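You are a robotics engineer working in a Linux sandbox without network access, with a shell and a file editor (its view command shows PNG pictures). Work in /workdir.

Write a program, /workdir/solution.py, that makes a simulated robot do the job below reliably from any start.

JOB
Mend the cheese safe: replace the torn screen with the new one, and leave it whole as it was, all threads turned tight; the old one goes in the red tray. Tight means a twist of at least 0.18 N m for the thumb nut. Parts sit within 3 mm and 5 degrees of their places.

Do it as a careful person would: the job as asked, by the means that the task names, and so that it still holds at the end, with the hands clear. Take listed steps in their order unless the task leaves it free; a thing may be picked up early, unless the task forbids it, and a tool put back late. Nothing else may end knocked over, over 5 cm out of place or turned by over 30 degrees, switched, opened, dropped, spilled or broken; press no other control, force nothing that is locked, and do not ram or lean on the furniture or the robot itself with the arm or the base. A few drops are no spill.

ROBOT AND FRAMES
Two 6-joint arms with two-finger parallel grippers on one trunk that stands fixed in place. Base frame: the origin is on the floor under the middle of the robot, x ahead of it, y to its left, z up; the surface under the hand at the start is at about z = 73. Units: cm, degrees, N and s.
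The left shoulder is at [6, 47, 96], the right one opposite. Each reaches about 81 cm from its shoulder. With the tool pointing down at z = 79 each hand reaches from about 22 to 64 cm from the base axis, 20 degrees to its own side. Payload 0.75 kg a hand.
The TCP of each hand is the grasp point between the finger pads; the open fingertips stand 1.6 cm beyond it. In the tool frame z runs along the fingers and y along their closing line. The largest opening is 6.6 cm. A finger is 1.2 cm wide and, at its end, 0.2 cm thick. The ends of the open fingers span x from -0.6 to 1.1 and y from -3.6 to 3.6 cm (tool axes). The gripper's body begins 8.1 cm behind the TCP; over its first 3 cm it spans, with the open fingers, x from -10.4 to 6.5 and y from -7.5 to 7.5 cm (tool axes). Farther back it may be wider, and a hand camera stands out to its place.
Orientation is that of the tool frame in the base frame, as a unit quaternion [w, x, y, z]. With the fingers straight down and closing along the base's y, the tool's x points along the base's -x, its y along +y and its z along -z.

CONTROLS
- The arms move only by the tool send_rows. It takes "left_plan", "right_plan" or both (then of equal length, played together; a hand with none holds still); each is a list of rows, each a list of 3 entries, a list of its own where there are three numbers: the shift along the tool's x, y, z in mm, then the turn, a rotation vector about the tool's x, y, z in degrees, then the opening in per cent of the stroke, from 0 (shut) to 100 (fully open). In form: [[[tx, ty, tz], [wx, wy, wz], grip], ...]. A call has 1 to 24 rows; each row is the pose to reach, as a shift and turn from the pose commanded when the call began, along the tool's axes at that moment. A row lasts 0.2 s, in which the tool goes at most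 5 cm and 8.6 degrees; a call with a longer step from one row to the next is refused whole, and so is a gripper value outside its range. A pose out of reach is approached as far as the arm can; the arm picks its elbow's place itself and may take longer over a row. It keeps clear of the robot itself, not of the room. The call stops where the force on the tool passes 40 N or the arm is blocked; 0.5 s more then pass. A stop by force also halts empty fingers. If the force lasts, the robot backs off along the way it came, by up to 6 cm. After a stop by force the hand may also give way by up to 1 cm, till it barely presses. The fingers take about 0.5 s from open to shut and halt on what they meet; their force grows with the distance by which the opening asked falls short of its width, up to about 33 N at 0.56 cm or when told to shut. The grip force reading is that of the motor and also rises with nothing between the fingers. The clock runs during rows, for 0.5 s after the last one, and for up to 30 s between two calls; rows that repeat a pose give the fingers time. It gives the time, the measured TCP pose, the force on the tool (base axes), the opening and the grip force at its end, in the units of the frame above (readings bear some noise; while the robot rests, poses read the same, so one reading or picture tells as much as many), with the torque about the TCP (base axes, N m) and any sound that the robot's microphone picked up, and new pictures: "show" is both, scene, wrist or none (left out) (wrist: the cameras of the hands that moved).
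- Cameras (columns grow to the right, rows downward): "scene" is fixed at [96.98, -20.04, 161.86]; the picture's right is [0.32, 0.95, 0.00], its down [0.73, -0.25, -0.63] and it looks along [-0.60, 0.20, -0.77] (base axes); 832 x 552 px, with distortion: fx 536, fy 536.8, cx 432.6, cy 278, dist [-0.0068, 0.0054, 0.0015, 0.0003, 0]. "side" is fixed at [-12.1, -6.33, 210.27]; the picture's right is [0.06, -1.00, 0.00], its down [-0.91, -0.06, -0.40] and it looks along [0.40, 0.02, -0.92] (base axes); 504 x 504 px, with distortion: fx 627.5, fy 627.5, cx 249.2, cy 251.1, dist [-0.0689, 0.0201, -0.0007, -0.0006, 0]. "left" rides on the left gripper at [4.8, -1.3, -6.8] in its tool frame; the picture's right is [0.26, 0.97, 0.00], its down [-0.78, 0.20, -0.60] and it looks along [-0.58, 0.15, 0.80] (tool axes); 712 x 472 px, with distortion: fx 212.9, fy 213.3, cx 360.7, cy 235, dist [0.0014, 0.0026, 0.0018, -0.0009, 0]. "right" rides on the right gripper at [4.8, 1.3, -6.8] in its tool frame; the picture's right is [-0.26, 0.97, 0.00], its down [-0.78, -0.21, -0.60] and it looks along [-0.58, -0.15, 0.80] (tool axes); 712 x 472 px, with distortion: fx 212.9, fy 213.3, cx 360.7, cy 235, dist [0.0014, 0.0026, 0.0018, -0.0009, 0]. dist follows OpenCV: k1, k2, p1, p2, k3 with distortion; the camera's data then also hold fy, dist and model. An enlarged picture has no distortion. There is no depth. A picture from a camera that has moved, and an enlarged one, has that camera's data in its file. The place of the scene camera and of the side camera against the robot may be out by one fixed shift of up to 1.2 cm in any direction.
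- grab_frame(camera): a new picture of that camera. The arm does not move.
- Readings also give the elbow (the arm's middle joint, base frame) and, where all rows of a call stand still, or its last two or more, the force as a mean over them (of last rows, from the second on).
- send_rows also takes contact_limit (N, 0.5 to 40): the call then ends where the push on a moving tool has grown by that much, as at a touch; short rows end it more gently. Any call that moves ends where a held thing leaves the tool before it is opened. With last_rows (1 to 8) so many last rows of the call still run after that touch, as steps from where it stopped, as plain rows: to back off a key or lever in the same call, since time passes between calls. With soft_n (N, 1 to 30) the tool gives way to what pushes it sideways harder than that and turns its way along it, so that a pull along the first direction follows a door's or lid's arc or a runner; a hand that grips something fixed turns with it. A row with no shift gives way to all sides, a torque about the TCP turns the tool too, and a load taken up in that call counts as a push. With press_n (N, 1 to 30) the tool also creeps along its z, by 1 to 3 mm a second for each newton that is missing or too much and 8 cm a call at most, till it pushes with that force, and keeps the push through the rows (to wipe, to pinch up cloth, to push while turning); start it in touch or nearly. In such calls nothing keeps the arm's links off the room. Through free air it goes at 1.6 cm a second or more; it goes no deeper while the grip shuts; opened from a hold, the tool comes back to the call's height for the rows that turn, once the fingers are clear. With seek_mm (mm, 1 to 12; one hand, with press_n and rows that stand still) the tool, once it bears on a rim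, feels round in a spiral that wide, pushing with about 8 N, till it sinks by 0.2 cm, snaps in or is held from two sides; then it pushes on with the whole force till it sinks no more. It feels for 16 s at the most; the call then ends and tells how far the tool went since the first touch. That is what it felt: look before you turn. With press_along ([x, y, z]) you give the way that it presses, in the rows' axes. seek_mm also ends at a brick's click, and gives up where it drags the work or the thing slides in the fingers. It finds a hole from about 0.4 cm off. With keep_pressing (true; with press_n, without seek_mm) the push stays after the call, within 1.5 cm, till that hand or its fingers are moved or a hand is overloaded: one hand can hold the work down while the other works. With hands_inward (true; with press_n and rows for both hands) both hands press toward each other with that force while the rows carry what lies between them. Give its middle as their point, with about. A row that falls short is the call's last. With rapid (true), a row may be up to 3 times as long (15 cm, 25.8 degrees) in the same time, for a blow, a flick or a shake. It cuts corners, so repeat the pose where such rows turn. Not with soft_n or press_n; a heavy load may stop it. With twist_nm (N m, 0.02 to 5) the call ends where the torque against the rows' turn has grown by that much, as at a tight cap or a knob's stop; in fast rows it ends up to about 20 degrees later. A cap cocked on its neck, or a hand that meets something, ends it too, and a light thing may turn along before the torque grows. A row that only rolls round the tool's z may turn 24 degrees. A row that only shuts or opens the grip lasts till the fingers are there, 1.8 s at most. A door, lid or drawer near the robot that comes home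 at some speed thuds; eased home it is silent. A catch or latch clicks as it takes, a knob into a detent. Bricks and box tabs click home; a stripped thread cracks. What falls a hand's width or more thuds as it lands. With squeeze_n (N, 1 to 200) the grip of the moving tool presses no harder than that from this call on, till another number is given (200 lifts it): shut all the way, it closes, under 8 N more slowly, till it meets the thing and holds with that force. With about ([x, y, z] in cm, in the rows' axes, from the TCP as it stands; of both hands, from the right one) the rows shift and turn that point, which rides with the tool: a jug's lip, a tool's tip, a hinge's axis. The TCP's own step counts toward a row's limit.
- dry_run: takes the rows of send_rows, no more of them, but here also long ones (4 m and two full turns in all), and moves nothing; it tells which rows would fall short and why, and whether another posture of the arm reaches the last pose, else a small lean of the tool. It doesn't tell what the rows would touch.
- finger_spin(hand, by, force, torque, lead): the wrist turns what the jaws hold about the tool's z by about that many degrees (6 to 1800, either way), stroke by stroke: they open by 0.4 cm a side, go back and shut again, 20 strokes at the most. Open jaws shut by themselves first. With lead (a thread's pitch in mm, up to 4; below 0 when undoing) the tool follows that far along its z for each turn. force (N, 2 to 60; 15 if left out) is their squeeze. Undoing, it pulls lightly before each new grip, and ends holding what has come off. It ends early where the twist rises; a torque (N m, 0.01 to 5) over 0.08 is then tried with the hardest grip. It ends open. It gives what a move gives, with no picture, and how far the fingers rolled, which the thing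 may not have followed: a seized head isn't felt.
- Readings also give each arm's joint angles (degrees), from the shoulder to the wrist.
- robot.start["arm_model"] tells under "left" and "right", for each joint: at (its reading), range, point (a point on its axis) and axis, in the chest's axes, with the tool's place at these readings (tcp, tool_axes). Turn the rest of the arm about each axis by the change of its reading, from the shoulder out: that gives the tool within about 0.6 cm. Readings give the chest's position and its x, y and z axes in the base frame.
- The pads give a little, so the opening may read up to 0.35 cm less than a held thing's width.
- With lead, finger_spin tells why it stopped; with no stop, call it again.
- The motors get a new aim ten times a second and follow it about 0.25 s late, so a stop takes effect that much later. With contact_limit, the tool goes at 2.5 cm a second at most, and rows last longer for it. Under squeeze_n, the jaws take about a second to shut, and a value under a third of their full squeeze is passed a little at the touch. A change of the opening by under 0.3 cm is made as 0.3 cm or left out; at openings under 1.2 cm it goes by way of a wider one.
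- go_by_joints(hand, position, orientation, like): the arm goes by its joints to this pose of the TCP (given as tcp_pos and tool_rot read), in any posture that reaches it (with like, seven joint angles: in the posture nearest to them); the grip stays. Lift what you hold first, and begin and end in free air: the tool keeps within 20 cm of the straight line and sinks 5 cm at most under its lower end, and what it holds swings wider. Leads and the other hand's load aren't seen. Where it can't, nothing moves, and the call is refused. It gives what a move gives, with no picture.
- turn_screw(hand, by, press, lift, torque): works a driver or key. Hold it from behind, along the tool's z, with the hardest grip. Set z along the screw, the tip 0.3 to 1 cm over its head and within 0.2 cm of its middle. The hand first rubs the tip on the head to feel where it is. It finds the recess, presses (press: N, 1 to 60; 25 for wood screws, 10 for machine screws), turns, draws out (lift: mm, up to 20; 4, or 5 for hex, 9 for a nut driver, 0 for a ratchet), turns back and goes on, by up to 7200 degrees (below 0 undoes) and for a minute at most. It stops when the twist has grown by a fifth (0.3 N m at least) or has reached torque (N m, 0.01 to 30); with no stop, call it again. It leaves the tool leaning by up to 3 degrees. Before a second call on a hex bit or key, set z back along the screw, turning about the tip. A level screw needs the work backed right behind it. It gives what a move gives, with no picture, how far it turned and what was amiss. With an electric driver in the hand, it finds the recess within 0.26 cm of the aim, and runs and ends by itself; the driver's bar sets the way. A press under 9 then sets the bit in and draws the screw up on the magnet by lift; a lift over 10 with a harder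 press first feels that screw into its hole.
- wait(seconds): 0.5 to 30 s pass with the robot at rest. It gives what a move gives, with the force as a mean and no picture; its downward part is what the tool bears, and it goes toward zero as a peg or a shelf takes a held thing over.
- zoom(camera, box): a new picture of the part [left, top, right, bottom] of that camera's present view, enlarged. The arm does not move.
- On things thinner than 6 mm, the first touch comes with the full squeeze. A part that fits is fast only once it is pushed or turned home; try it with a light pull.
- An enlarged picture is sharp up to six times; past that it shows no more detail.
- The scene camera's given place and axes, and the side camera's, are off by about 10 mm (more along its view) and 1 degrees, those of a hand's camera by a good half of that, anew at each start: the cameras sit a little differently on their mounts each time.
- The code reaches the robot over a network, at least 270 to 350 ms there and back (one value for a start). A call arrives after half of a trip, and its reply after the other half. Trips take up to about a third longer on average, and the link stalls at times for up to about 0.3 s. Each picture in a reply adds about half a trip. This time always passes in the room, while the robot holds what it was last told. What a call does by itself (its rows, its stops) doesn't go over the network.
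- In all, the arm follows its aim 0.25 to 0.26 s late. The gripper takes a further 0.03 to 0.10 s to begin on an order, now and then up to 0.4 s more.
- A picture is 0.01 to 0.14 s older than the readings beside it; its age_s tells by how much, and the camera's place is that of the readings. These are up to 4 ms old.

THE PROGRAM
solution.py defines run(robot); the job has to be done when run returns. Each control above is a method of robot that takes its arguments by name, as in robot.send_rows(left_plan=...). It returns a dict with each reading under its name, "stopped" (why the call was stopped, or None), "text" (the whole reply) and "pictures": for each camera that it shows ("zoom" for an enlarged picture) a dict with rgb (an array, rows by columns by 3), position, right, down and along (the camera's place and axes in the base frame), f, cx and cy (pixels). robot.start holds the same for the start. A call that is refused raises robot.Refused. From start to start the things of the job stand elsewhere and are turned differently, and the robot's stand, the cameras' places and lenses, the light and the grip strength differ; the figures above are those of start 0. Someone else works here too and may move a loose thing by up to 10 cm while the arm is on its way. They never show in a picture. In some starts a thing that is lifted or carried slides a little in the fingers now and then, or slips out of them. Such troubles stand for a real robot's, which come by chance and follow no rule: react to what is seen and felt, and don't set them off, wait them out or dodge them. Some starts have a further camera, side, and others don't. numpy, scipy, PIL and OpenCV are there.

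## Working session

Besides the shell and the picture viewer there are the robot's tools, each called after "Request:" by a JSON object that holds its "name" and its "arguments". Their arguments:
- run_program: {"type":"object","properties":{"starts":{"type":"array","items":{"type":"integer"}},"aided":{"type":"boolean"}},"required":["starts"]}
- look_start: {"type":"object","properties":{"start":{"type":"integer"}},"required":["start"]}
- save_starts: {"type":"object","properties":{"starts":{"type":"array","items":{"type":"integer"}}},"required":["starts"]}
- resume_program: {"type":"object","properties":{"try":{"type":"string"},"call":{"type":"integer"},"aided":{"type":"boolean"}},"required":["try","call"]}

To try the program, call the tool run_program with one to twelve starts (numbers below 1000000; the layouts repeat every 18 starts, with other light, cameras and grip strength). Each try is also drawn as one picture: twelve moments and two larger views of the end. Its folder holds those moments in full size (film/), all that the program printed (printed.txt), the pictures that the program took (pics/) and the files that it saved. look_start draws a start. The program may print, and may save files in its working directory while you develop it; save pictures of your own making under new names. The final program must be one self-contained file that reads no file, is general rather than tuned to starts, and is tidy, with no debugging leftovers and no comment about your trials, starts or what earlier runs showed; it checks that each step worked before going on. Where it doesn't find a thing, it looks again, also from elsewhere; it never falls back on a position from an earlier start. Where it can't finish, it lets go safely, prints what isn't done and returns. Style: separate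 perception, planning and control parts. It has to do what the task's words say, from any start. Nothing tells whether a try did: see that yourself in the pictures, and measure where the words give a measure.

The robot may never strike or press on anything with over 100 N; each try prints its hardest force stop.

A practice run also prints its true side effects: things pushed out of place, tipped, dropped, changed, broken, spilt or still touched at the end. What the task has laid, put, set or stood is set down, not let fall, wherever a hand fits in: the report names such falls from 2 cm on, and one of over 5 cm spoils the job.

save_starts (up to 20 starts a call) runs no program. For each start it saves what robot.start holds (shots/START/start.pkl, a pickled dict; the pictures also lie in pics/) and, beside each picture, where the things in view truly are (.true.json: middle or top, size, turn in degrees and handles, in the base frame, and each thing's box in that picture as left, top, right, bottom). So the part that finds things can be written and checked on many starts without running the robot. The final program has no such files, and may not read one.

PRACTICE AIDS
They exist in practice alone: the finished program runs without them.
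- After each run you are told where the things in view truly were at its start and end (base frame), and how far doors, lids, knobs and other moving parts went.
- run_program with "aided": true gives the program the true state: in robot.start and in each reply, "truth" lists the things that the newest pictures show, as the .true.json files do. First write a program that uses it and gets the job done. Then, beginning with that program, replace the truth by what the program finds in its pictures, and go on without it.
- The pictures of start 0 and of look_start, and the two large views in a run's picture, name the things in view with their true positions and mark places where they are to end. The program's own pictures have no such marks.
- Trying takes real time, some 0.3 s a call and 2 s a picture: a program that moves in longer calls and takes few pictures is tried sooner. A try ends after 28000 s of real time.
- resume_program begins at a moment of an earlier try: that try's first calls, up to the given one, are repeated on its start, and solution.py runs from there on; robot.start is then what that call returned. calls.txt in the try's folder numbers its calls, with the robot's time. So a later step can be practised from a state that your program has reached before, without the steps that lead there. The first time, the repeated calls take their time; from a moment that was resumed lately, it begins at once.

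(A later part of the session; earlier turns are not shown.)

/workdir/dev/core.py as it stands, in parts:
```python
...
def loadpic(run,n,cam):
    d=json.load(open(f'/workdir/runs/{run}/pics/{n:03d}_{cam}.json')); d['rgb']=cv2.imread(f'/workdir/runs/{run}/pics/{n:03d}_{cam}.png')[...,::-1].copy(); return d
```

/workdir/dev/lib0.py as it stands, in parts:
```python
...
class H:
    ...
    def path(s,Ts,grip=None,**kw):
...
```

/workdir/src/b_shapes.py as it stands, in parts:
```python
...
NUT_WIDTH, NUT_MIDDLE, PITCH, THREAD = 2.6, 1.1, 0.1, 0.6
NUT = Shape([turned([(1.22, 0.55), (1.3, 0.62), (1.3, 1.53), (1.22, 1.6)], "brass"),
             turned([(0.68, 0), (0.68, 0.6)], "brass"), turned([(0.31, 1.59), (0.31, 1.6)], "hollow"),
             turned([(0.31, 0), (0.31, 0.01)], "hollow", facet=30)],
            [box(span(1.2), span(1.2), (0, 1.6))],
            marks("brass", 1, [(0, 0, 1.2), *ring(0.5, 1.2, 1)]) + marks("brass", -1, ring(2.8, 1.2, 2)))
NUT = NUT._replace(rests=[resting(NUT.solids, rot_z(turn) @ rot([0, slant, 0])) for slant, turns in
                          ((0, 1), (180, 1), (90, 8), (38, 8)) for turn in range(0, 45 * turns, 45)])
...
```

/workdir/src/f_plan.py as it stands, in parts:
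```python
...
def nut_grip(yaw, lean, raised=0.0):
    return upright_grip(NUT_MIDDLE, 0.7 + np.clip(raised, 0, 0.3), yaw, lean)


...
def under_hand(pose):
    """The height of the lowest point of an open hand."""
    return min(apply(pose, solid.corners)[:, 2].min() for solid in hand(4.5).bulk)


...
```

```bash
cd /workdir; grep -n "def parking" -A60 src/*.py | cut -d- -f2- | head -120; grep -n "def under_hand" -A14 src/*.py; grep -n "def righting" -A40 src/*.py | cut -d- -f2-; cat runs/058_start448/printed.txt | tail -20
```

```text
src/f_plan.py:347:    def parking(self, side, name, grip, rest=np.eye(4)):
348-        """A place on the bare table for a thing that is held by `grip`, or None. A wide thing may overhang a little."""
349-        half = extent(self.world.shape(name))[0]
350-        body = Bulk([(rest, self.world.shape(name).bulk), (rest @ grip, hand(4.5).bulk)])
351-        room = self.room(side, (name, "table", OTHER[side]))
352-        if under_hand(rest @ grip) < -0.3:
353-            return None
354-        for share, margin in ((1, 3), (0.8, 2.5), (0.65, 1.8)):
355-            for spot in self.spots(side, heading((rest @ grip)[:3, 1]) - 90, share * half):
356-                place = self.world.pose("table") @ spot
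357-                if self.reaches(side, raised(place @ rest @ grip, 0, 8)) and body.gap(place, room) > margin:
358-                    return place @ rest
359-        return None
360-
361-    # -------------------------------------------------------------------- screens
362-
363-    def screen_hold(self, side, stands):
364-        """The plainest grip on a screen's top bar with which an arm can lift it out of each of some stands, or None."""
365-        body, found = Bulk([(np.eye(4), hand(2.5).bulk)]), []
366-        grips = product(np.arange(-4, 4.1, 1), range(-60, 61, 5), (0, 180))
367-        for cost, *way in sorted((4 * abs(along) + abs(lean), along, lean, roll) for along, lean, roll in grips):
368-            if found and cost > found[0][0]:
369-                break
370-            grip = bar_grip(*way)
371-            if all(self.can_lift(side, stand, grip, body) for stand in stands):
372-                twist = max(abs(self.posture(side, stand.pose @ grip)[5]) for stand in stands)
373-                found = sorted(found + [(cost + twist / 12, grip)], key=lambda entry: entry[0])
374-        return found[0][1] if found else None
375-
376-    def can_lift(self, side, stand, grip, body):
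377-        """Whether an arm can take a screen in and out of a stand in some grip."""
378-        pose = stand.pose @ grip
379-        return self.reaches(side, raised(pose, stand.lift, 0), stand.spare) and body.gap(pose, stand.around) > 0.5
380-
381-    def slot_stand(self, slot, turn=0, short=0.0, spare=0.0):
382-        """One of the safe's slots as a stand, in which the screen is held `short` of its seat."""
383-        safe, others = self.world.pose("safe"), ("safe", "torn screen", "new screen", *OTHER)
384-        screens = [part for other in range(4) if other != slot for part in moved(SCREEN.bulk, SLOTS[other])]
385-        around = Bulk([(safe, SAFE_FRAME + screens)] + [(self.world.pose(name), self.world.shape(name).bulk)
386-                                                        for name in self.world.things if name not in others])
387-        return Stand(safe @ SLOTS[slot] @ frame(rot_z(turn), (0, 0, short)), SCREEN_LIFT - short, around, spare)
388-
389-    def entry_stands(self, slot):
390-        """Ways of putting a screen into a slot, the easiest first."""
391-        for short, spare in ((0, 2.7), (0, 1.5), (0.7, 2.7), (0, 0.5), (0.7, 0.5), (1.4, 1.5), (1.4, 0), (2.5, 0)):
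392-            for turn in (0, 180):
393-                yield self.slot_stand(slot, turn, short, spare)
394-
395-    def entry_hold(self, slot, name, sides):
396-        """An arm and a grip that can put a screen into a slot, and take it from the holder if it stands there."""
397-        pose = self.world.pose(name)
398-        for stand, side in product(self.entry_stands(slot), sides):
399-            holder = [Stand(pose, 3, self.room(side, (name, OTHER[side])), 0)] * (self.world.root(name) == "holder")
400-            grip = self.screen_hold(side, holder + [stand])
401-            if grip is not None:
402-                return side, grip
403-        raise Trouble("neither hand can bring the new screen to the safe")
404-
405-    def entry(self, slot, side, grip):
406-        """The pose on the safe down to which an arm can slide a screen that it holds by `grip`, or None."""
407-        body = Bulk([(np.eye(4), hand(2.5).bulk)])
src/f_plan.py:95:def under_hand(pose):
src/f_plan.py-96-    """The height of the lowest point of an open hand."""
src/f_plan.py-97-    return min(apply(pose, solid.corners)[:, 2].min() for solid in hand(4.5).bulk)
src/f_plan.py-98-
src/f_plan.py-99-
src/f_plan.py-100-def longest_run(flags):
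src/f_plan.py-101-    """The slice of the longest run of true values."""
src/f_plan.py-102-    edges = np.flatnonzero(np.diff(np.r_[0, flags, 0].astype(int))).reshape(-1, 2)
src/f_plan.py-103-    return slice(*max(edges, key=np.ptp, default=(0, 0)))
src/f_plan.py-104-
src/f_plan.py-105-
src/f_plan.py-106-Strokes = namedtuple("Strokes", "side lean yaws helper")
src/f_plan.py-107-# Where a screen stands: its pose, its lift, what is around it, and the reach that is to be spared.
src/f_plan.py-108-Stand = namedtuple("Stand", "pose lift around spare")
src/f_plan.py-109-
src/f_plan.py:304:    def righting(self, nut):
305-        """How to take up a nut that lies awkwardly and leave it handy, as near upright as one turn of the hand can.
306-
307-        Returns an arm, its grip's yaw and lean, and the place.
308-        """
309-        pose, options = self.world.pose(nut), []
310-        for side in OTHER:
311-            for yaw, lean, risk in self.lying_holds(side, nut):
312-                ahead, _, up = rot_z(-yaw) @ pose[:3, 2]
313-                for slant in heading((up, ahead)) + np.array([-360, 0, 360]):
314-                    last = np.clip(lean + slant, -30, 48)
315-                    cost = max(abs(slant + lean - last), 10) + (lean ** 2 + last ** 2) / 500
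316-                    options.append((cost + risk, side, yaw, lean, last))
317-        for _, side, yaw, lean, last in sorted(options)[:30]:
318-            grip = inv(pose) @ lying_nut_grip(pose, yaw, lean)
319-            rest = resting(NUT.solids, rot([0, lean - last, 0]) @ rot_z(-yaw) @ pose[:3, :3])
320-            place = self.parking(side, nut, grip, shift(z=max(-under_hand(rest @ grip), 0)) @ rest)
321-            if place is not None:
322-                return side, yaw, lean, place
323-        raise Trouble(f"neither hand can take the {nut}")
324-
325-    def setting(self, side, grip, places, lift, without, spare):
326-        """The first of some places at which a hand can put down what it holds by `grip`."""
327-        body, room = Bulk([(np.eye(4), hand(4.5).bulk)]), self.room(side, (*without, OTHER[side]))
328-        return next((place for place in places if self.reaches(side, raised(place @ grip, lift), spare)
329-                     and self.fits(side, raised(place @ grip, 0, lift), body, room, 0.25)), None)
330-
331-    def spots(self, side, facing, half):
332-        """Places on the bare table for a square of some half width: first those handy, inland and near the safe."""
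333-        offsets = GRID - self.world.arms[side].shoulder[:2]
334-        bearings, reach = np.degrees(np.arctan2(offsets[..., 1], offsets[..., 0])), norm(offsets, axis=-1)
335-        merit = np.minimum(inland(self.bare), 14) / 4 - norm(GRID - self.world.pose("safe")[:2, 3], axis=-1) / 10
336-        merit -= abs(reach - 44) / 12 + np.maximum(reach - 55, 0) / 2
337-        bare, spots = np.pad(self.bare, 20), []
338-        for yaw in range(0, 360, 15):
339-            cells = np.round(apply(frame(rot_z(yaw)), ring(half, 0, 6) + ring(half / 2, 0))[:, :2] + 20).astype(int)
340-            free = np.min([bare[x:x + len(GRID), y:y + GRID.shape[1]] for x, y in cells], 0)
341-            swing = wrap(yaw + facing - bearings)
342-            score = merit + np.minimum(free, 5) - abs(swing) / 50
343-            usable = (free > 1.9) & (abs(swing) < 80) & (reach < 75)
344-            spots += [(score[x, y], *GRID[x, y], yaw) for x, y in np.argwhere(usable) if x % 2 == y % 2 == 0]
Could not take off the first nut: there is no room on the table for the first nut.
Not done: take off the first nut; take off the second nut; take off the roof; pull out the torn screen; lay the torn screen in the tray; put in the new screen; put the roof back; screw the second nut back on; screw the first nut back on; draw the hands clear.
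```

```bash
cd /workdir; cat dev/t74.py; echo ------; cat dev/t71.py; echo -----; sed -n 1,218p src/i_job.py
```

```text
import sys; sys.path.insert(0,'/workdir/dev')
from t71 import *
run='058_start448'; W=calibrated(run,448); th=truth(448)
W.put('tray','table',shift(z=-73)@safe_frame(get(th,'red tray')[0]),np.zeros(6),TRAY); W.put('new screen','holder',HOLDER_SLOT,np.zeros(6),SCREEN)
fs=sorted((int(os.path.basename(f).split('_')[0]),os.path.basename(f)[4:-4]) for f in glob.glob(f'/workdir/runs/{run}/pics/0*.png'))
for n,c in fs:
    if n in (54,55) and c not in OTHER or (c=='right' and 34<n<53):
        p=W.picture(c,loadpic(run,n,c)); W.observe(p,'safe',True)
        if c not in W.gains: W.balance(p)
last=max(n for n,c in fs if c=='scene'); S=[Survey(W,W.picture(c,loadpic(run,n,c))) for n,c in fs if last<=n<last+len(W.cameras)]
bare=bare_table(S); P=Planner(W); P.bare=bare; P_(open('/tmp/w/448b.pkl','wb')).dump((W,bare,S))
big=lambda m:cv2.resize(np.uint8(np.dstack([m]*3) if m.ndim==2 else m),(513,303),interpolation=0)
ims=[cv2.resize(s.picture.rgb,(513,340)) for s in S[:3]]+[big(255*s.mask('table',0)) for s in S[:3]]+[big(np.clip(bare*30,0,255)),big(np.clip(inland(bare)*15,0,255))]
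n=max(int(os.path.basename(f).split('_')[0]) for f in glob.glob(f'/workdir/runs/{run}/pics/*left.png')); ims.append(cv2.resize(loadpic(run,n,'left')['rgb'],(513,340)))
sheet(ims,3); print([s.table for s in S],(bare>1.9).sum())
------
import sys,os; sys.path.insert(0,'/workdir/dev'); os.makedirs('/tmp/w',exist_ok=True); os.chdir('/tmp/w')
from harness import *
SAVE[0]=False
class R: n=0; t=0; truth=None
CUR['robot']=R
def calibrated(run,s):
    f=f'/tmp/w/{s}.pkl'
    if os.path.exists(f): return U_(open(f,'rb')).load()
    W=World(pickle.load(open(f'/workdir/shots/{s}/start.pkl','rb'))); th=truth(s)
    W.put('safe','table',shift(z=-73)@safe_frame(get(th,'cheese safe')[0]),on_table(2,5),SHUT_SAFE)
    for i,n in enumerate((10,13,16,18,21,24,27,29,32)):
        p=W.picture('left',loadpic(run,n,'left'))
        if i in(0,2): W.balance(p)
        if i in(2,5): W.observe(p,'left')
        print(W.observe(p,'safe',search=i<5))
    W.reshape('safe',ROOFED_SAFE)
    W.put('holder','table',shift(z=-73)@safe_frame(get(th,'screen holder')[0]),on_table(2,5),FULL_HOLDER)
    for n in (61,64): print(W.observe(W.picture('left',loadpic(run,n,'left')),'holder',True))
    W.reshape('holder',HOLDER); P_(open(f,'wb')).dump(W); return W
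if __name__=='__main__':
    run='056_start437'; W=calibrated(run,437); name='second nut'; ims=[]
    for n,o in ((659,0),(661,0),(664,0),(668,0),(676,6.6),(678,6.6),(681,6.6),(684,6.6)):
        W.openings['left']=o; p=W.picture('left',loadpic(run,n,'left')); place=shift(62.5,37.3); B=W.belief; out=[]
        for k,rest in enumerate(NUT.rests):
            W.belief=deepcopy(B); W.put(name,'table',place@rest,Job.FALLEN,NUT,place); s=W.observe(p,name,True)
            if s: out.append((round(s.share**2*s.count*np.exp(-s.surprise/80),1),k,round(tilt(W.pose(name))),round(s.share,2),s.count,round(s.surprise,1),W.within('left camera',name)))
        W.belief=B; out.sort(key=lambda o:-o[0]); print(n,[tuple(map(float,o[:-1])) for o in out[:3]],'|',[tuple(map(float,o[:-1])) for o in out if o[1]==1],flush=True)
        for o in [None,out[0]]+[o for o in out if o[1]==1]:
            c=(p.project(out[0][-1][:3,3])*5).astype(int)
            im=draw(p,apply(o[-1],visible_outline(p,NUT.solids,o[-1],[]).points) if o else np.zeros((0,3)),k=5); ims.append(im[c[1]-150:c[1]+120,c[0]-135:c[0]+135])
    sheet(ims,6)
-----
# ======================================================================== the job

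# One turn of a seated nut: the twist at each step, and whether the jaws rode over the knurl of a nut that stood still.
Nip = namedtuple("Nip", "twists slipped")


class Job(Crew):
    """The steps of the mending, in their order. Each can be taken up again from wherever it was broken off."""
    TOUR = [(0, 20, 0, 16), (35, 25, 60, 14), (0, 10, 130, 13), (-35, 25, 0, 14), (0, 15, -70, 13),
            (0, 15, -130, 13), (0, 35, 0, 15)]
    NUTS = ("first nut", "second nut")
    TIGHT, FIRM = 0.18, 0.5
    FALLEN, IN_HOLDER = (2, 2, 0.6, 8, 8, 12), (0.1, 0.1, 0.05, 0, 1.5, 0.3)

    def __init__(self, robot):
        super().__init__(robot)
        self.slot, self.studs, self.lost = None, {}, {}
        self.undone, self.nips = dict.fromkeys(self.NUTS, 0.0), {nut: [] for nut in self.NUTS}

    def steps(self):
        first, second = self.NUTS
        return [("find the safe", self.find_safe), ("find the new screen and the tray", self.find_rest),
                ("take off the first nut", self.take_off, first), ("take off the second nut", self.take_off, second),
                ("take off the roof", self.take_off_roof), ("pull out the torn screen", self.pull_screen),
                ("lay the torn screen in the tray", self.lay_screen), ("put in the new screen", self.put_in_screen),
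                ("put the roof back", self.put_on_roof),
                ("screw the second nut back on", self.screw_on, second),
                ("screw the first nut back on", self.screw_on, first), ("draw the hands clear", self.retire)]

    def mend(self):
        """Do the steps, as far as they can be done. Returns the titles of those that were not."""
        steps, undone = self.steps(), []
        for index, (title, step, *args) in enumerate(steps):
            try:
                self.attempt(step, *args)
            except Exception as trouble:
                print(f"Could not {title}: {trouble}.")
                self.let_go()
                if (step not in (self.lay_screen, self.screw_on) or self.parent("torn screen") == "safe"
                        or any(arm.loaded for arm in self.arms.values())):
                    return undone + [title for title, *_ in steps[index:]]
                undone.append(title)
        return undone

    def parent(self, name):
        return self.world.things[name].parent

    # -------------------------------------------------------------------- setbacks

    def attempt(self, step, *args):
        """Do a step; after a setback, get clear, find what has gone astray and do it again."""
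        for tries_left in range(4, -1, -1):
            try:
                for name in list(self.lost):
                    self.find_again(name)
                return step(*args)
            except Trouble as trouble:
                NOTE("SETBACK", repr(trouble))
                self.take_stock(trouble)
                if not tries_left:
                    raise

    def take_stock(self, trouble):
        """Note what has slipped from a hand or has been moved, and get the hands clear."""
        world, reply = self.world, self.robot.wait(seconds=0.5)
        self.plan.setbacks += 1
        if isinstance(trouble, Moved) and self.parent(trouble.name) not in OTHER:
            self.lost.update({name: world.pose(name) for name in (world.root(trouble.name), trouble.name)})
        for side, arm in self.arms.items():
            arm.take_in(reply)
            if arm.empty or not arm.loaded:
                arm.loaded = False
                for name in world.held(side):
                    self.lost[name] = world.pose(name)
                    world.put(name, "table", self.AWAY, np.zeros(6))
        for side in OTHER:
            with suppress(Trouble):
                self.withdraw(side)

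    def seats(self, name):
        """The places in other things where a part may sit."""
        if name in self.studs:
            return [("safe", self.studs[name] @ shift(z=THREAD))]
        if name == "roof":
            return [("safe", ROOF_SEAT)]
        if name in ("torn screen", "new screen"):
            return [("safe", SLOTS[self.slot])] + [("holder", HOLDER_SLOT)] * (name == "new screen")
        return []

    def sits(self, name, parent, seat):
        """Whether two views show a part in a seat."""
        world = self.world
        world.put(name, parent, seat, (0.1, 0.1, 0.3, 1, 1, 0.3))
        seen = [world.observe(picture, name, search=True) for picture in islice(self.views(name), 2)]
        x, y, z = (inv(seat) @ world.within(parent, name))[:3, 3]
        return bool(seen) and all(seen) and max(abs(x), abs(y), z) < 0.45

    def find_again(self, name):
        """Find a thing that has been moved or has slipped from a hand."""
        world, last = self.world, self.lost[name]
        seats = [(parent, seat) for parent, seat in self.seats(name)
                 if norm((world.pose(parent) @ seat - last)[:2, 3]) < 12]
        if name == "holder":
            world.forget("new screen")
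            self.find_holder(near(last[:3, 3], 30))
        elif not any(self.sits(name, *seat) for seat in seats):
            self.find_near(name, inv(world.pose("table")) @ last)
        NOTE("found", name, self.parent(name), step_of(world.pose(name)), tilt(world.pose(name)))
        del self.lost[name]

    def find_near(self, name, last):
        """Search round a thing's last pose over the table. A part may also have fallen on the safe or against it."""
        world, shape, safe = self.world, self.world.shape(name), self.world.pose("safe")[:3, 3]
        top = AHEAD if self.plan.bare is None else inland(self.plan.bare) > 0
        areas, spread, level = {0: near(last[:3, 3], 45) & top}, on_table(2, 5), 0
        if name not in ("safe", "tray"):
            areas[ROOF_TOP], spread, level = near(safe, 10), self.FALLEN, world.ground(last[:3, 3], name)
        roofed = name == "safe" and "roof" in world.things and self.parent("roof") == "safe"
        searches = [(ROOFED_SAFE if roofed else shape, areas, spread, [footing(last, shape, level)])]
        searches += [(leaning, {0: near(safe, 25)}, spread) for leaning in LEANING_ROOFS if shape is ROOF]
        try:
            self.find(name, *searches)
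        finally:
            world.reshape(name, shape)
        pose = world.within("table", name)
        if shape is NUT:
            pose = levelled(pose) if tilt(pose) < 20 else pose
        elif shape is not SCREEN:
            pose = pose @ nearest_turn(inv(pose) @ unturned(pose) @ inv(unturned(last)) @ last, 90)
        world.put(name, "table", pose, np.divide(spread, 10), pivot=footing(pose, shape, pose[2, 3]))

    def let_go(self):
        """Put down what the hands hold and draw them clear, as far as that can be done."""
        self.lost.clear()
        for side in OTHER:
            for name in self.world.held(side):
                with suppress(Trouble):
                    self.park(name)
        for side in OTHER:
            with suppress(Trouble):
                self.retire(side)

    # -------------------------------------------------------------------- looking round

    def find_safe(self):
        """Find the safe, and learn the arms' and cameras' errors by looking at it from many sides."""
        world = self.world
        self.find("safe", (SHUT_SAFE, {0: AHEAD}))
        for side in self.plan.by_distance(world.pose("safe")[:3, 3]):
            self.retire(OTHER[side])
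            for index, (swing, lean, roll, distance) in enumerate(self.TOUR):
                middle = apply(world.pose("safe"), (0, 0, ROOF_TOP))
                picture = self.regard(side, middle, distance, bearings=[self.plan.bearing(side, middle) + swing],
                                      leans=range(lean, 58, 3), rolls=[roll])
                if picture:
                    if index == 0:
                        world.balance(picture)
                    if index in (0, 3):
                        world.observe(picture, side)
                    if not world.observe(picture, "safe", search=index < 3):
                        self.confirm(picture, "safe")
        self.retire()
        for camera in set(world.cameras) - set(OTHER):
            picture = self.look(camera)
            world.observe(picture, "safe", search=True)
            world.balance(picture)
        world.reshape("safe", ROOFED_SAFE)
        self.studs = dict(zip(self.NUTS, sorted(STUDS, key=lambda stud: -min(
            norm((world.pose("safe") @ stud)[:3, 3] - arm.shoulder) for arm in world.arms.values()))))
        for nut, stud in self.studs.items():
            world.put(nut, "safe", stud, (0.08, 0.08, 0.02, 0, 0, 0), NUT)

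    def find_holder(self, area):
        self.find("holder", (FULL_HOLDER, {0: area}))
        self.world.reshape("holder", HOLDER)
        self.world.put("new screen", "holder", HOLDER_SLOT, self.IN_HOLDER, SCREEN)

    def find_rest(self):
        """Find the new screen and the tray, and set aside some of the bare table for the roof."""
        world = self.world
        area = AHEAD & ~near(world.pose("safe")[:3, 3], 11)
        world.forget("new screen")
        self.find_holder(area)
        self.find("tray", (TRAY, {0: area}))
        self.retire()
        for camera in set(world.cameras) - set(OTHER):
            picture = self.look(camera)
            for name in ("tray", "holder", "new screen"):
                world.observe(picture, name, search=name != "new screen")
        self.plan.bare = bare_table(self.survey())
        world.put("roof", "safe", ROOF_SEAT, np.zeros(6), ROOF)
        hold = self.plan.upright_hold(knob_grip, "roof", self.roof_parking, self.NUTS)
        world.forget("roof")
        if hold is None:
            raise Trouble("there is no room on the table for the roof")
        place = inv(world.pose("table")) @ hold[-1]
        world.put("room for the roof", "table", place, np.zeros(6), Shape([], ROOF.bulk, []))

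    # -------------------------------------------------------------------- loose parts

    def take(self, name, grip, goal, width):
        """Take a round part in a grip that can bring it to a goal. Returns the hand and the goal's place."""
        if self.parent(name) in OTHER:
            self.park(name)
        for _ in range(5):
            lying = self.world.pose(name)
            hold = (tilt(lying) < 20 or goal == self.roof_parking) and self.plan.upright_hold(grip, name, goal)
            if hold:
                side, yaw, lean, place = hold
                NOTE("take", name, side, yaw, lean)
                self.lift(side, name, lambda pose: unturned(pose) @ grip(yaw, lean), width, lying[:3, 2])
                return side, place
            if name in self.NUTS:
                self.stand_up(name)
            elif goal != self.roof_parking:
                self.move_roof()
        raise Trouble(f"neither hand can take the {name}")
```

```bash
cd /workdir; sed -n 279,480p src/i_job.py; grep -n "def run" -B70 -A30 src/i_job.py | tail -130
```

```text
        self.confirm(self.world.picture(plan.side, arm.reply["pictures"][plan.side]), nut)
        arm.settle(self.on_nut(nut, plan, last), 0.25, 0.25, 3)

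    def homeward(self, nut, home):
        """A small shift that steers a nut, and with it the safe, back towards its place."""
        stray = (home - self.world.pose(nut)[:3, 3]) * (1, 1, 0)
        return stray * 0.45 / max(norm(stray), 0.45)

    def stroke(self, nut, plan, first, last, home, press=0.0, **guard):
        """Take hold of a nut and turn it along its thread."""
        arm, pace = self.arms[plan.side], 8 if plan.lean else 20
        self.swing(nut, plan, first)
        stray = self.homeward(nut, home) - press * UP
        poses = [shift(*stray * min(1, 3 * share) + UP * PITCH * share * (last - first) / 360)
                 @ self.on_nut(nut, plan, first + share * (last - first))
                 for share in np.linspace(0, 1, int(abs(last - first) / pace) + 2)[1:]]
        commands = [arm.command] + arm.commands_for(poses, 1.2 * pace)
        arm.send(commands + commands[-1:], [0.0] * (len(commands) + 1), False, rapid=True, **guard)
        NOTE("stroke", nut, round(self.height(nut), 2), stray, arm.twist, arm.reading("force"), arm.opening)
        if arm.opening < NUT_WIDTH / 2:
            raise Moved(nut)

    def take_off(self, nut):
        world = self.world
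        if self.parent(nut) == "safe":
            plan = self.begin_strokes(nut)
            arm, home = self.arms[plan.side], world.pose(nut)[:3, 3]
            while self.undone[nut] < THREAD + 0.3 * PITCH or self.height(nut) < THREAD / 2:
                if self.undone[nut] > 3 * THREAD:
                    raise Trouble(f"the {nut} does not come loose")
                self.stroke(nut, plan, plan.yaws[0], plan.yaws[-1], home)
                self.undone[nut] += PITCH * np.ptp(plan.yaws) / 360
            self.undone[nut] = THREAD - PITCH
            self.swing(nut, plan, np.median(plan.yaws))
            self.grasp(plan.side, nut, NUT_WIDTH)
            arm.draw_up(1.8, 0.3)
            arm.go(self.plan.overhead(plan.side, arm.pose, arm.pose[2, 3] + 3), 1.0)
            self.end_strokes(plan)
        if self.parent(nut) in OTHER:
            self.park(nut)
        if world.ground(world.pose(nut)[:3, 3], nut) > 0:
            self.stand_up(nut)

    def put_on(self, nut):
        world, stud = self.world, nut + " stud"

        def goal(side, grip, spare):
            top = world.pose(stud)[:3, 3] + (0, 0, THREAD)
            yaws = self.plan.bearing(side, top) - heading(-grip[:3, 0]) + np.array([0, -20, 20, -40, 40])
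            return self.plan.setting(side, grip, [frame(rot_z(yaw), top) for yaw in yaws], 2.5, [nut, stud], spare)

        if self.parent(nut) != "safe":
            world.put(stud, "safe", self.studs[nut], (0.1, 0.1, 0, 0, 0, 0), STUD)
            side, place = self.take(nut, nut_grip, goal, NUT_WIDTH)
            turn = (inv(world.pose("safe")) @ place)[:3, :3]

            def over_stud(height):
                return frame(turn, apply(world.within("safe", stud), (0, 0, height)))

            self.present(side, nut, over_stud(STUD_TOP - ROOF_TOP))
            self.fit_in(side, nut, over_stud(STUD_TOP - ROOF_TOP), NUT_FITTING)
            self.push_home(side, nut, over_stud(THREAD))
            self.arms[side].open_to(4.2)
            world.put(nut, "safe", unturned(over_stud(THREAD)), (0.08, 0.08, 0.1, 0, 0, 0))
            self.arms[side].rise(4, 1.0)
            if not world.observe(self.look(side), nut):
                raise Moved(nut)
        world.forget(stud)

    def nip(self, nut, plan, home, friction):
        """Turn a seated nut on in small steps with the hardest grip, till that slips."""
        arm, first, twists, openings = self.arms[plan.side], plan.yaws[-1], [], []
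        self.swing(nut, plan, first)
        arm.shut()
        steer = shift(*self.homeward(nut, home))
        for yaw in first - np.arange(5, min(np.ptp(plan.yaws), 46), 5):
            arm.send(arm.commands_for([steer @ self.on_nut(nut, plan, yaw)]) * 2, free=False)
            twists.append((arm.twist - friction) / np.cos(np.radians(plan.lean)))
            openings.append(arm.opening)
            past_peak = twists[-1] < max(twists) - 0.1 > 0.1 or openings[-1] < max(openings) - 0.1
            if past_peak or sum(twist > self.FIRM for twist in twists) == 2:
                break
        NOTE("nip", nut, self.height(nut), friction, np.array(twists), plan.lean, np.ptp(openings))
        return Nip(twists, np.ptp(openings) > 0.015)

    def is_tight(self, nut):
        """Whether a nut has held against the hardest grip often enough. One reading of the twist is too unsure."""
        twists = np.array([twist for nip in self.nips[nut] for twist in nip.twists])
        slips = sum(nip.slipped for nip in self.nips[nut])
        return sum(twists > self.FIRM) >= 4 or slips >= (3 if sum(twists > self.TIGHT + 0.01) >= 16 else 10)

    def run_down(self, nut, plan, home, frictions):
        """Turn a nut on by one stroke. Returns whether it met its seat; if not, the stroke tells of the friction."""
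        arm, press = self.arms[plan.side], 0.3 * (self.height(nut) > THREAD - 1.5 * PITCH)
        try:
            self.stroke(nut, plan, plan.yaws[-1], plan.yaws[0], home, press, twist_nm=0.12)
        except Stopped:
            if "torque" not in arm.reply["stopped"]:
                raise
            self.steady(plan)
            return True
        if arm.twist > np.median(frictions) + 0.1 and self.height(nut) < 2 * PITCH:
            return True
        frictions.append(arm.twist)
        return False

    def screw_on(self, nut):
        """Put a nut on, run it down and make it tight."""
        self.put_on(nut)
        plan = self.begin_strokes(nut)
        home, frictions, nips = self.world.pose(nut)[:3, 3], [0.17], self.nips[nut]
        while not self.is_tight(nut):
            if len(frictions) * np.ptp(plan.yaws) > 720 * THREAD / PITCH or len(nips) > 27:
                raise Trouble(f"the {nut} does not get tight")
            seated = nips and (nips[-1].slipped or max(nips[-1].twists) > self.TIGHT / 2)
            if seated or self.run_down(nut, plan, home, frictions):
                nips.append(self.nip(nut, plan, home, np.median(frictions)))
        self.swing(nut, plan, np.median(plan.yaws))
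        self.arms[plan.side].rise(4, 1.0)
        self.end_strokes(plan)
        if self.height(nut) > THREAD / 2:
            raise Trouble(f"the {nut} has seized above the roof")

    # -------------------------------------------------------------------- roof

    def roof_parking(self, side, grip, _):
        return self.plan.parking(side, "roof", grip)

    def move_roof(self):
        """Bring the roof to a handy place on the table."""
        side, place = self.take("roof", knob_grip, self.roof_parking, KNOB_WIDTH)
        self.world.belief.loosen("safe", on_table(0.2, 1))
        self.set_down(side, "roof", place)
        self.confirm(self.look(side), "roof")

    def take_off_roof(self):
        world = self.world
        if "roof" not in world.things:
            world.forget("room for the roof")
            world.put("roof", "safe", ROOF_SEAT, (0.05, 0.05, 0.01, 0, 0, 0.3), ROOF)
            world.reshape("safe", open_safe())
        if self.parent("roof") in OTHER:
            self.park("roof")
        lying = world.pose("roof")
        if self.parent("roof") == "safe" or tilt(lying) > 20 or world.ground(lying[:3, 3], "roof") > 0:
            self.move_roof()

    def put_on_roof(self):
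        world = self.world

        def goal(side, grip, spare):
            bearing = self.plan.bearing(side, world.pose("safe")[:3, 3])
            places = [world.pose("safe") @ ROOF_SEAT @ frame(rot_z(turn)) for turn in (0, 180)]
            places.sort(key=lambda place: abs(wrap(heading(-(place @ grip)[:3, 0]) - bearing)))
            return self.plan.setting(side, grip, places, 3.5, ["roof"], spare)

        if self.parent("roof") != "safe":
            side, place = self.take("roof", knob_grip, goal, KNOB_WIDTH)
            seat = ROOF_SEAT @ nearest_turn(inv(world.pose("safe")) @ place, 180)
            mouth = shift(z=STUD_TOP - POST_TOP) @ seat
            self.present(side, "roof", mouth)
            self.fit_in(side, "roof", mouth, ROOF_FITTING)
            self.push_home(side, "roof", seat)
            self.arms[side].open_to(4.6)
            world.put("roof", "safe", seat, (0.1, 0.1, 0.1, 0.5, 0.5, 0.5))
            self.arms[side].rise(3, 1.0)
            self.confirm(self.look(side), "roof")
            NOTE("seated", step_of(inv(seat) @ world.within("safe", "roof")))
        world.forget("roof")
        world.reshape("safe", ROOFED_SAFE)
        world.belief.loosen("safe", on_table(0.15, 0.6))

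    # -------------------------------------------------------------------- screens

    def find_tear(self):
        """Look at the screens, the nearest first, till one shows a tear from two sides."""
        world = self.world
        for slot in sorted(range(4), key=lambda slot: (world.pose("safe") @ SLOTS[slot])[0, 3]):
            areas = []
            for swing in ((-25, 25), (-10, 10), (-40, 0))[self.plan.setbacks % 3]:
                mesh = world.pose("safe") @ SLOTS[slot] @ shift(z=8)
                facing = heading(mesh[:3, 0] * np.sign(mesh[0, 0] + 1e-6))
                for side in self.plan.by_distance(mesh[:3, 3]):
                    self.retire(OTHER[side])
                    picture = self.regard(side, mesh[:3, 3], 15, bearings=[facing + swing, facing + 180 + swing],
                                          leans=(25, 15, 35, 45))
                    if picture:
                        self.confirm(picture, "safe")
                        areas.append(tear_area(world, picture, slot))
                        break
            NOTE("tear", slot, np.array(areas))
            if areas and min(areas) > 1:
                return slot
        raise Trouble("no screen shows a tear")

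    def pull_screen(self):
        world, name = self.world, "torn screen"
        if self.slot is None:
            self.slot = self.find_tear()
            world.reshape("safe", open_safe(self.slot))
            world.put(name, "safe", SLOTS[self.slot], (0.04, 0.04, 0.03, 0, 0, 0), SCREEN)
        if self.parent(name) != "safe":
345-                raise Moved(nut)
346-        world.forget(stud)
347-
348-    def nip(self, nut, plan, home, friction):
349-        """Turn a seated nut on in small steps with the hardest grip, till that slips."""
350-        arm, first, twists, openings = self.arms[plan.side], plan.yaws[-1], [], []
351-        self.swing(nut, plan, first)
352-        arm.shut()
353-        steer = shift(*self.homeward(nut, home))
354-        for yaw in first - np.arange(5, min(np.ptp(plan.yaws), 46), 5):
355-            arm.send(arm.commands_for([steer @ self.on_nut(nut, plan, yaw)]) * 2, free=False)
356-            twists.append((arm.twist - friction) / np.cos(np.radians(plan.lean)))
357-            openings.append(arm.opening)
358-            past_peak = twists[-1] < max(twists) - 0.1 > 0.1 or openings[-1] < max(openings) - 0.1
359-            if past_peak or sum(twist > self.FIRM for twist in twists) == 2:
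360-                break
361-        NOTE("nip", nut, self.height(nut), friction, np.array(twists), plan.lean, np.ptp(openings))
362-        return Nip(twists, np.ptp(openings) > 0.015)
363-
364-    def is_tight(self, nut):
365-        """Whether a nut has held against the hardest grip often enough. One reading of the twist is too unsure."""
366-        twists = np.array([twist for nip in self.nips[nut] for twist in nip.twists])
367-        slips = sum(nip.slipped for nip in self.nips[nut])
368-        return sum(twists > self.FIRM) >= 4 or slips >= (3 if sum(twists > self.TIGHT + 0.01) >= 16 else 10)
369-
370:    def run_down(self, nut, plan, home, frictions):
371-        """Turn a nut on by one stroke. Returns whether it met its seat; if not, the stroke tells of the friction."""
372-        arm, press = self.arms[plan.side], 0.3 * (self.height(nut) > THREAD - 1.5 * PITCH)
373-        try:
374-            self.stroke(nut, plan, plan.yaws[-1], plan.yaws[0], home, press, twist_nm=0.12)
375-        except Stopped:
376-            if "torque" not in arm.reply["stopped"]:
377-                raise
378-            self.steady(plan)
379-            return True
380-        if arm.twist > np.median(frictions) + 0.1 and self.height(nut) < 2 * PITCH:
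381-            return True
382-        frictions.append(arm.twist)
383-        return False
384-
385-    def screw_on(self, nut):
386-        """Put a nut on, run it down and make it tight."""
387-        self.put_on(nut)
388-        plan = self.begin_strokes(nut)
389-        home, frictions, nips = self.world.pose(nut)[:3, 3], [0.17], self.nips[nut]
390-        while not self.is_tight(nut):
391-            if len(frictions) * np.ptp(plan.yaws) > 720 * THREAD / PITCH or len(nips) > 27:
392-                raise Trouble(f"the {nut} does not get tight")
393-            seated = nips and (nips[-1].slipped or max(nips[-1].twists) > self.TIGHT / 2)
394-            if seated or self.run_down(nut, plan, home, frictions):
395-                nips.append(self.nip(nut, plan, home, np.median(frictions)))
396-        self.swing(nut, plan, np.median(plan.yaws))
397-        self.arms[plan.side].rise(4, 1.0)
398-        self.end_strokes(plan)
399-        if self.height(nut) > THREAD / 2:
400-            raise Trouble(f"the {nut} has seized above the roof")
--
520-        """Pass a screen between the hands till `use` has a plan for a hand and its grip. Returns hand and plan.
521-
522-        `grips` gives the grips in which a hand may take it over.
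523-        """
524-        if self.parent(name) not in OTHER:
525-            raise Trouble(f"the {name} has fallen flat, so that the fingers cannot get hold of it")
526-        for _ in range(4):
527-            side = self.parent(name)
528-            self.feel(side, name)
529-            plan = use(side, self.world.within(name, side))
530-            if plan is not None:
531-                return side, plan
532-            self.pass_over(name, grips(OTHER[side]))
533-        raise Trouble(f"no grip on the {name} will do")
534-
535-    def in_tray(self, name):
536-        middle = apply(self.world.within("tray", name), (0, 0, SCREEN_TALL / 2))
537-        return self.parent(name) == "table" and abs(middle).max() < 3
538-
539-    def lay_screen(self):
540-        world, name = self.world, "torn screen"
541-        self.pull_screen()
542-        if self.in_tray(name):
543-            return
544-        for _ in range(2):
545-            side, (entry, path) = self.ready(name, self.plan.laying, lambda _: SIDE_GRIPS)
546-            self.retire(OTHER[side])
547-            self.travel(side, entry[0])
548-            self.confirm(self.look(side), "tray")
549-        arm = self.arms[side]
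550-        for pose, pace in zip(entry[1:], (1.0, 0.5, 0.3)):
551-            arm.go(pose, pace, free=pace == 1.0)
552-        arm.open_to(4.0)
553-        self.lost[name] = world.pose("tray") @ ON_ITS_BACK
554-        world.put(name, "table", self.AWAY, np.zeros(6))
555-        arm.follow(path, free=False)
556-        self.find_again(name)
557-        if not self.in_tray(name):
558-            raise Trouble("the torn screen has missed the tray")
559-
560-    def put_in_screen(self):
561-        """Slide the new screen into the empty slot, the same way up as it stood and turned the short way."""
562-        world, name = self.world, "new screen"
563-
564-        def grips(taker):
565-            best, grip = self.plan.entry_hold(self.slot, name, (taker, OTHER[taker]))
566-            return [grip] if best == taker and not on_top_bar(world.within(name, OTHER[taker])) else SIDE_GRIPS
567-
568-        if self.parent(name) == "holder":
569-            turn = nearest_turn(world.within(name, "safe") @ SLOTS[self.slot], 180)
570-            world.put(name, "holder", world.within("holder", name) @ turn, self.IN_HOLDER)
571-            side, grip = self.plan.entry_hold(self.slot, name, self.plan.by_distance(world.pose(name)[:3, 3]))
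572-            NOTE("hold", side, step_of(grip))
573-            self.draw_out(side, name, grip, 3)
574-        if self.parent(name) != "safe":
575-            side, end = self.ready(name, partial(self.plan.entry, self.slot), grips)
576-            mouth = shift(z=POST_TOP - end[2, 3]) @ end
577-            self.present(side, name, mouth, 2.0)
578-            self.fit_in(side, name, mouth, SCREEN_FITTING)
579-            self.push_home(side, name, end)
580-            self.arms[side].open_to(2.5)
581-            seat = shift(z=SLOTS[self.slot][2, 3] - end[2, 3]) @ end
582-            world.put(name, "safe", seat, (0.05, 0.05, 0.4, 0, 0, 0))
583-            self.arms[side].rise(5, 1.0)
584-            self.confirm(self.look(side), name)
585-            NOTE("seated", step_of(inv(seat) @ world.within("safe", name)))
586-        world.forget(name)
587-        world.reshape("safe", open_safe())
588-
589-
590:def run(robot):
591-    undone = Job(robot).mend()
592-    print("Not done: " + "; ".join(undone) + "." if undone else "The cheese safe is mended.")
```

```bash
cd /workdir; grep -n "def nut_grip" -A14 src/f_plan.py; grep -n "def strokes" -A40 src/f_plan.py | cut -d- -f2-; grep -n "def set_down" -A32 src/h_crew.py | cut -d- -f2-;  grep -n "def feel" -A28 src/h_crew.py | cut -d- -f2-; grep -n "def grasp" -A22 src/h_crew.py | cut -d- -f2-; tail -32 runs/058_start448/calls.txt | cut -c1-220
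cat > dev/t75.py <<'E'
import sys; sys.path.insert(0,'/workdir/dev')
from t71 import *
for lean in (0,10,15,20,25,30,35,40,45):
    print(lean,[round(under_hand(NUT.rests[0]@nut_grip(0,lean,h)),2) for h in (0,0.3,0.6,THREAD)])
p=loadpic('058_start448',244,'left'); print(p['along'],p['position'])
E
python dev/t75.py
```

```text
29:def nut_grip(yaw, lean, raised=0.0):
30-    return upright_grip(NUT_MIDDLE, 0.7 + np.clip(raised, 0, 0.3), yaw, lean)
31-
32-
33-def lying_nut_grip(nut, yaw, lean):
34-    """A hand's pose on a nut, however that lies."""
35-    return shift(*apply(nut, (0, 0, NUT_MIDDLE))) @ upright_grip(0, 0.6 if tilt(nut) < 135 else 0.35, yaw, lean)
36-
37-
38-def knob_grip(yaw, lean):
39-    return upright_grip(KNOB_MIDDLE, 1.1, yaw, lean)
40-
41-
42-def bar_grip(along, lean, roll):
43-    """A hand's pose on a screen's top bar."""
237:    def strokes(self, nut):
        """Which hand turns a nut, how it leans, through which headings, and where the other holds the roof."""
        best = max((self.strokes_by(side, nut) for side in OTHER), key=lambda plan: len(plan.yaws) - plan.lean / 8)
        if len(best.yaws) < 6:
            raise Trouble(f"neither hand has room to turn {nut}")
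        return best

244:    def strokes_by(self, side, nut):
        place, body = shift(*self.world.pose(nut)[:3, 3]), Bulk([(np.eye(4), hand(4.0).bulk)])
        safe, room = Bulk([(self.world.pose("safe"), ROOFED_SAFE.bulk)]), self.room(side, (nut, "safe", *OTHER))

        def clear(pose):
            return self.reaches(side, raised(pose, 0, 1)) and body.gap(pose, safe) > 0.3 and body.gap(pose, room) > 1.5

        yaws = self.bearing(side, place[:3, 3]) + np.arange(-150, 151, 4)
        sweeps = {lean: yaws[longest_run([clear(place @ nut_grip(yaw, lean)) for yaw in yaws])]
                  for lean in range(0, 43, 6)}
        lean = max(sweeps, key=lambda lean: len(sweeps[lean]) - lean / 6)
        yaws, best = sweeps[lean], Strokes(side, lean, [], None)
        for helper in self.steadying(OTHER[side], place[:3, 3]):
            other = Bulk([(helper, hand(0.0).bulk)])
            free = yaws[longest_run([body.gap(place @ nut_grip(yaw, lean), other) > 2.2 for yaw in yaws])]
            if len(free) > 1.1 * len(best.yaws):
                best = Strokes(side, lean, free, inv(self.world.pose("safe")) @ helper)
            if len(best.yaws) >= 0.9 * len(yaws):
                break
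        return best

    def steadying(self, side, away_from):
        """Poses in which shut fingers touch the roof, those far from a point first."""
        body, room = Bulk([(np.eye(4), hand(0.0).bulk)]), self.room(side, OTHER)
        points = sorted(apply(self.world.pose("safe"), ring(6.8, ROOF_TOP)), key=lambda point: -norm(point - away_from))
        for point, lean, swing in product(points[:11], (45, 58, 30), (0, -30, 30)):
            pose = frame(pointing(self.bearing(side, point) + swing, lean), point) @ shift(-0.78, 0, -FINGER_END)
            if self.reaches(side, raised(pose, -1, 4)) and body.gap(shift(z=0.8) @ pose, room) > 0.7:
                yield pose

    def upright_hold(self, grip, name, goal, without=()):
        """An arm, its grip's yaw and lean for lifting a round part, and the place that `goal` finds for that grip.

        Returns None if there is no such grip.
        """
        place, body = self.world.pose(name), Bulk([(np.eye(4), hand(4.5).bulk)])
        rooms = {side: self.room(side, (name, self.world.root(name), "table", *OTHER, *without)) for side in OTHER}
        swings = [*np.roll((0, -25, 25), self.setbacks), -50, 50, -75, 75]
        leans = sorted(range(-36 * (tilt(place) > 20), 43, 6), key=abs)
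        for spare, lean, side, swing in product((3, 1.5, 0), leans, self.by_distance(place[:3, 3]), swings):
            yaw = self.bearing(side, place[:3, 3]) + swing
181:    def set_down(self, side, name, place, grip=None):
        """Put what a hand holds on the table, as it is seen to lie in the hand or by a given grip. Then draw up."""
        arm, world, shape = self.arms[side], self.world, self.world.shape(name)

        def target(height):
            return shift(z=height) @ (self.holding(side, name, place) if grip is None else place @ grip)

        NOTE("park", name, place[:3, 3])
        self.retire(OTHER[side])
        self.travel(side, target(6))
        self.feel(side, name)
        arm.go(target(1.2), 1.2)
        self.feel(side, name)
        arm.go(target(-0.15), 0.3, free=False)
        spot = footing(world.within("table", name), shape, 0)
        arm.open_to(arm.opening + 2)
        world.put(name, "table", spot @ shape.rests[0], on_table(0.3, 2 * (shape is not NUT)), pivot=spot)
        arm.rise(6, 1.0)

    # -------------------------------------------------------------------- fitting things into the safe

    def watch(self, side, name):
        """See how a held thing stands on the safe, and return its pose there."""
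        world, pictures = self.world, [self.look(camera) for camera in (side, *self.watchers)]
        for picture in pictures[:-1]:
            world.observe(picture, "safe")
        self.confirm(pictures[-1], "safe")
        world.track_held(name, pictures)
        for picture in pictures * (name + " stud" in world.things):
            world.observe(picture, name + " stud")
        return world.within("safe", name)

    def over_safe(self, side, name, place, height=0.0):
170:    def feel(self, side, name):
        """See how a held thing lies in the hand, a screen also from afar. Returns the hand's picture."""
        cameras = [side] + ["scene"] * (self.world.shape(name) is SCREEN)
        pictures = [self.look(camera) for camera in cameras]
        self.world.track_held(name, pictures)
        return pictures[0]

    def holding(self, side, name, place):
        """The hand's pose that puts what it holds at `place`."""
        return place @ self.world.within(name, side)

    def set_down(self, side, name, place, grip=None):
        """Put what a hand holds on the table, as it is seen to lie in the hand or by a given grip. Then draw up."""
        arm, world, shape = self.arms[side], self.world, self.world.shape(name)

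        def target(height):
            return shift(z=height) @ (self.holding(side, name, place) if grip is None else place @ grip)

        NOTE("park", name, place[:3, 3])
        self.retire(OTHER[side])
        self.travel(side, target(6))
        self.feel(side, name)
        arm.go(target(1.2), 1.2)
        self.feel(side, name)
        arm.go(target(-0.15), 0.3, free=False)
        spot = footing(world.within("table", name), shape, 0)
        arm.open_to(arm.opening + 2)
        world.put(name, "table", spot @ shape.rests[0], on_table(0.3, 2 * (shape is not NUT)), pivot=spot)
        arm.rise(6, 1.0)
148:    def grasp(self, side, name, width):
        arm = self.arms[side]
        arm.shut()
        NOTE("grasp", name, side, arm.opening, arm.reading("grip_force"))
        if not width - 0.45 < arm.opening < width + 0.25:
            arm.open_to(width + 2)
            raise Moved(name)
        arm.loaded = True
        self.world.hold(name, side, self.world.within(side, name), (0.15, 0.2, 0.15, 1.5, 1.5, 1.5))
        self.world.observe(self.look(side), name)
        self.world.belief.loosen(side + " play", World.JOINT_PLAY)

    def lift(self, side, name, grip, width, way=UP):
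        """Take a thing and lift it clear. `grip` gives the hand's pose from the thing's."""
        arm = self.arms[side]
        self.retire(OTHER[side])
        self.approach(side, name, grip, width + 2, way)
        self.grasp(side, name, width)
        arm.draw_up(Planner.LIFT, 0.4)
        self.feel(side, name)
        arm.go(self.plan.overhead(side, arm.pose, arm.pose[2, 3] + 2), 1.0)

    def feel(self, side, name):
179 431.5 s send_rows
180 432.6 s send_rows
181 433.7 s send_rows
182 437.6 s send_rows
183 439.8 s send_rows
184 443.1 s send_rows
185 444.7 s send_rows
186 446.1 s send_rows
187 450.0 s send_rows
188 452.1 s send_rows
189 454.2 s send_rows
190 455.6 s send_rows
191 457.4 s send_rows
192 457.8 s grab_frame
193 460.2 s send_rows
194 461.4 s send_rows
195 463.1 s send_rows
196 464.9 s send_rows
197 469.7 s send_rows
198 471.7 s send_rows
199 472.1 s grab_frame
200 473.7 s wait
201 474.1 s grab_frame
202 475.7 s wait
203 476.1 s grab_frame
204 477.8 s wait
205 478.1 s grab_frame
206 479.8 s wait
207 480.2 s grab_frame
208 481.8 s wait
209 482.1 s grab_frame
210 486.6 s send_rows
0 [np.float64(0.4), np.float64(0.1), np.float64(0.1), np.float64(0.1)]
10 [np.float64(0.4), np.float64(0.1), np.float64(0.1), np.float64(0.1)]
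15 [np.float64(0.4), np.float64(0.1), np.float64(0.1), np.float64(0.1)]
20 [np.float64(0.4), np.float64(0.1), np.float64(0.1), np.float64(0.1)]
25 [np.float64(0.4), np.float64(0.1), np.float64(0.1), np.float64(0.1)]
30 [np.float64(0.4), np.float64(0.1), np.float64(0.1), np.float64(0.1)]
35 [np.float64(0.4), np.float64(0.1), np.float64(0.1), np.float64(0.1)]
40 [np.float64(0.4), np.float64(0.1), np.float64(0.1), np.float64(0.1)]
45 [np.float64(0.4), np.float64(0.1), np.float64(0.1), np.float64(0.1)]
[0.6083, -0.7064, -0.362] [49.53, 15.9, 98.65]
```

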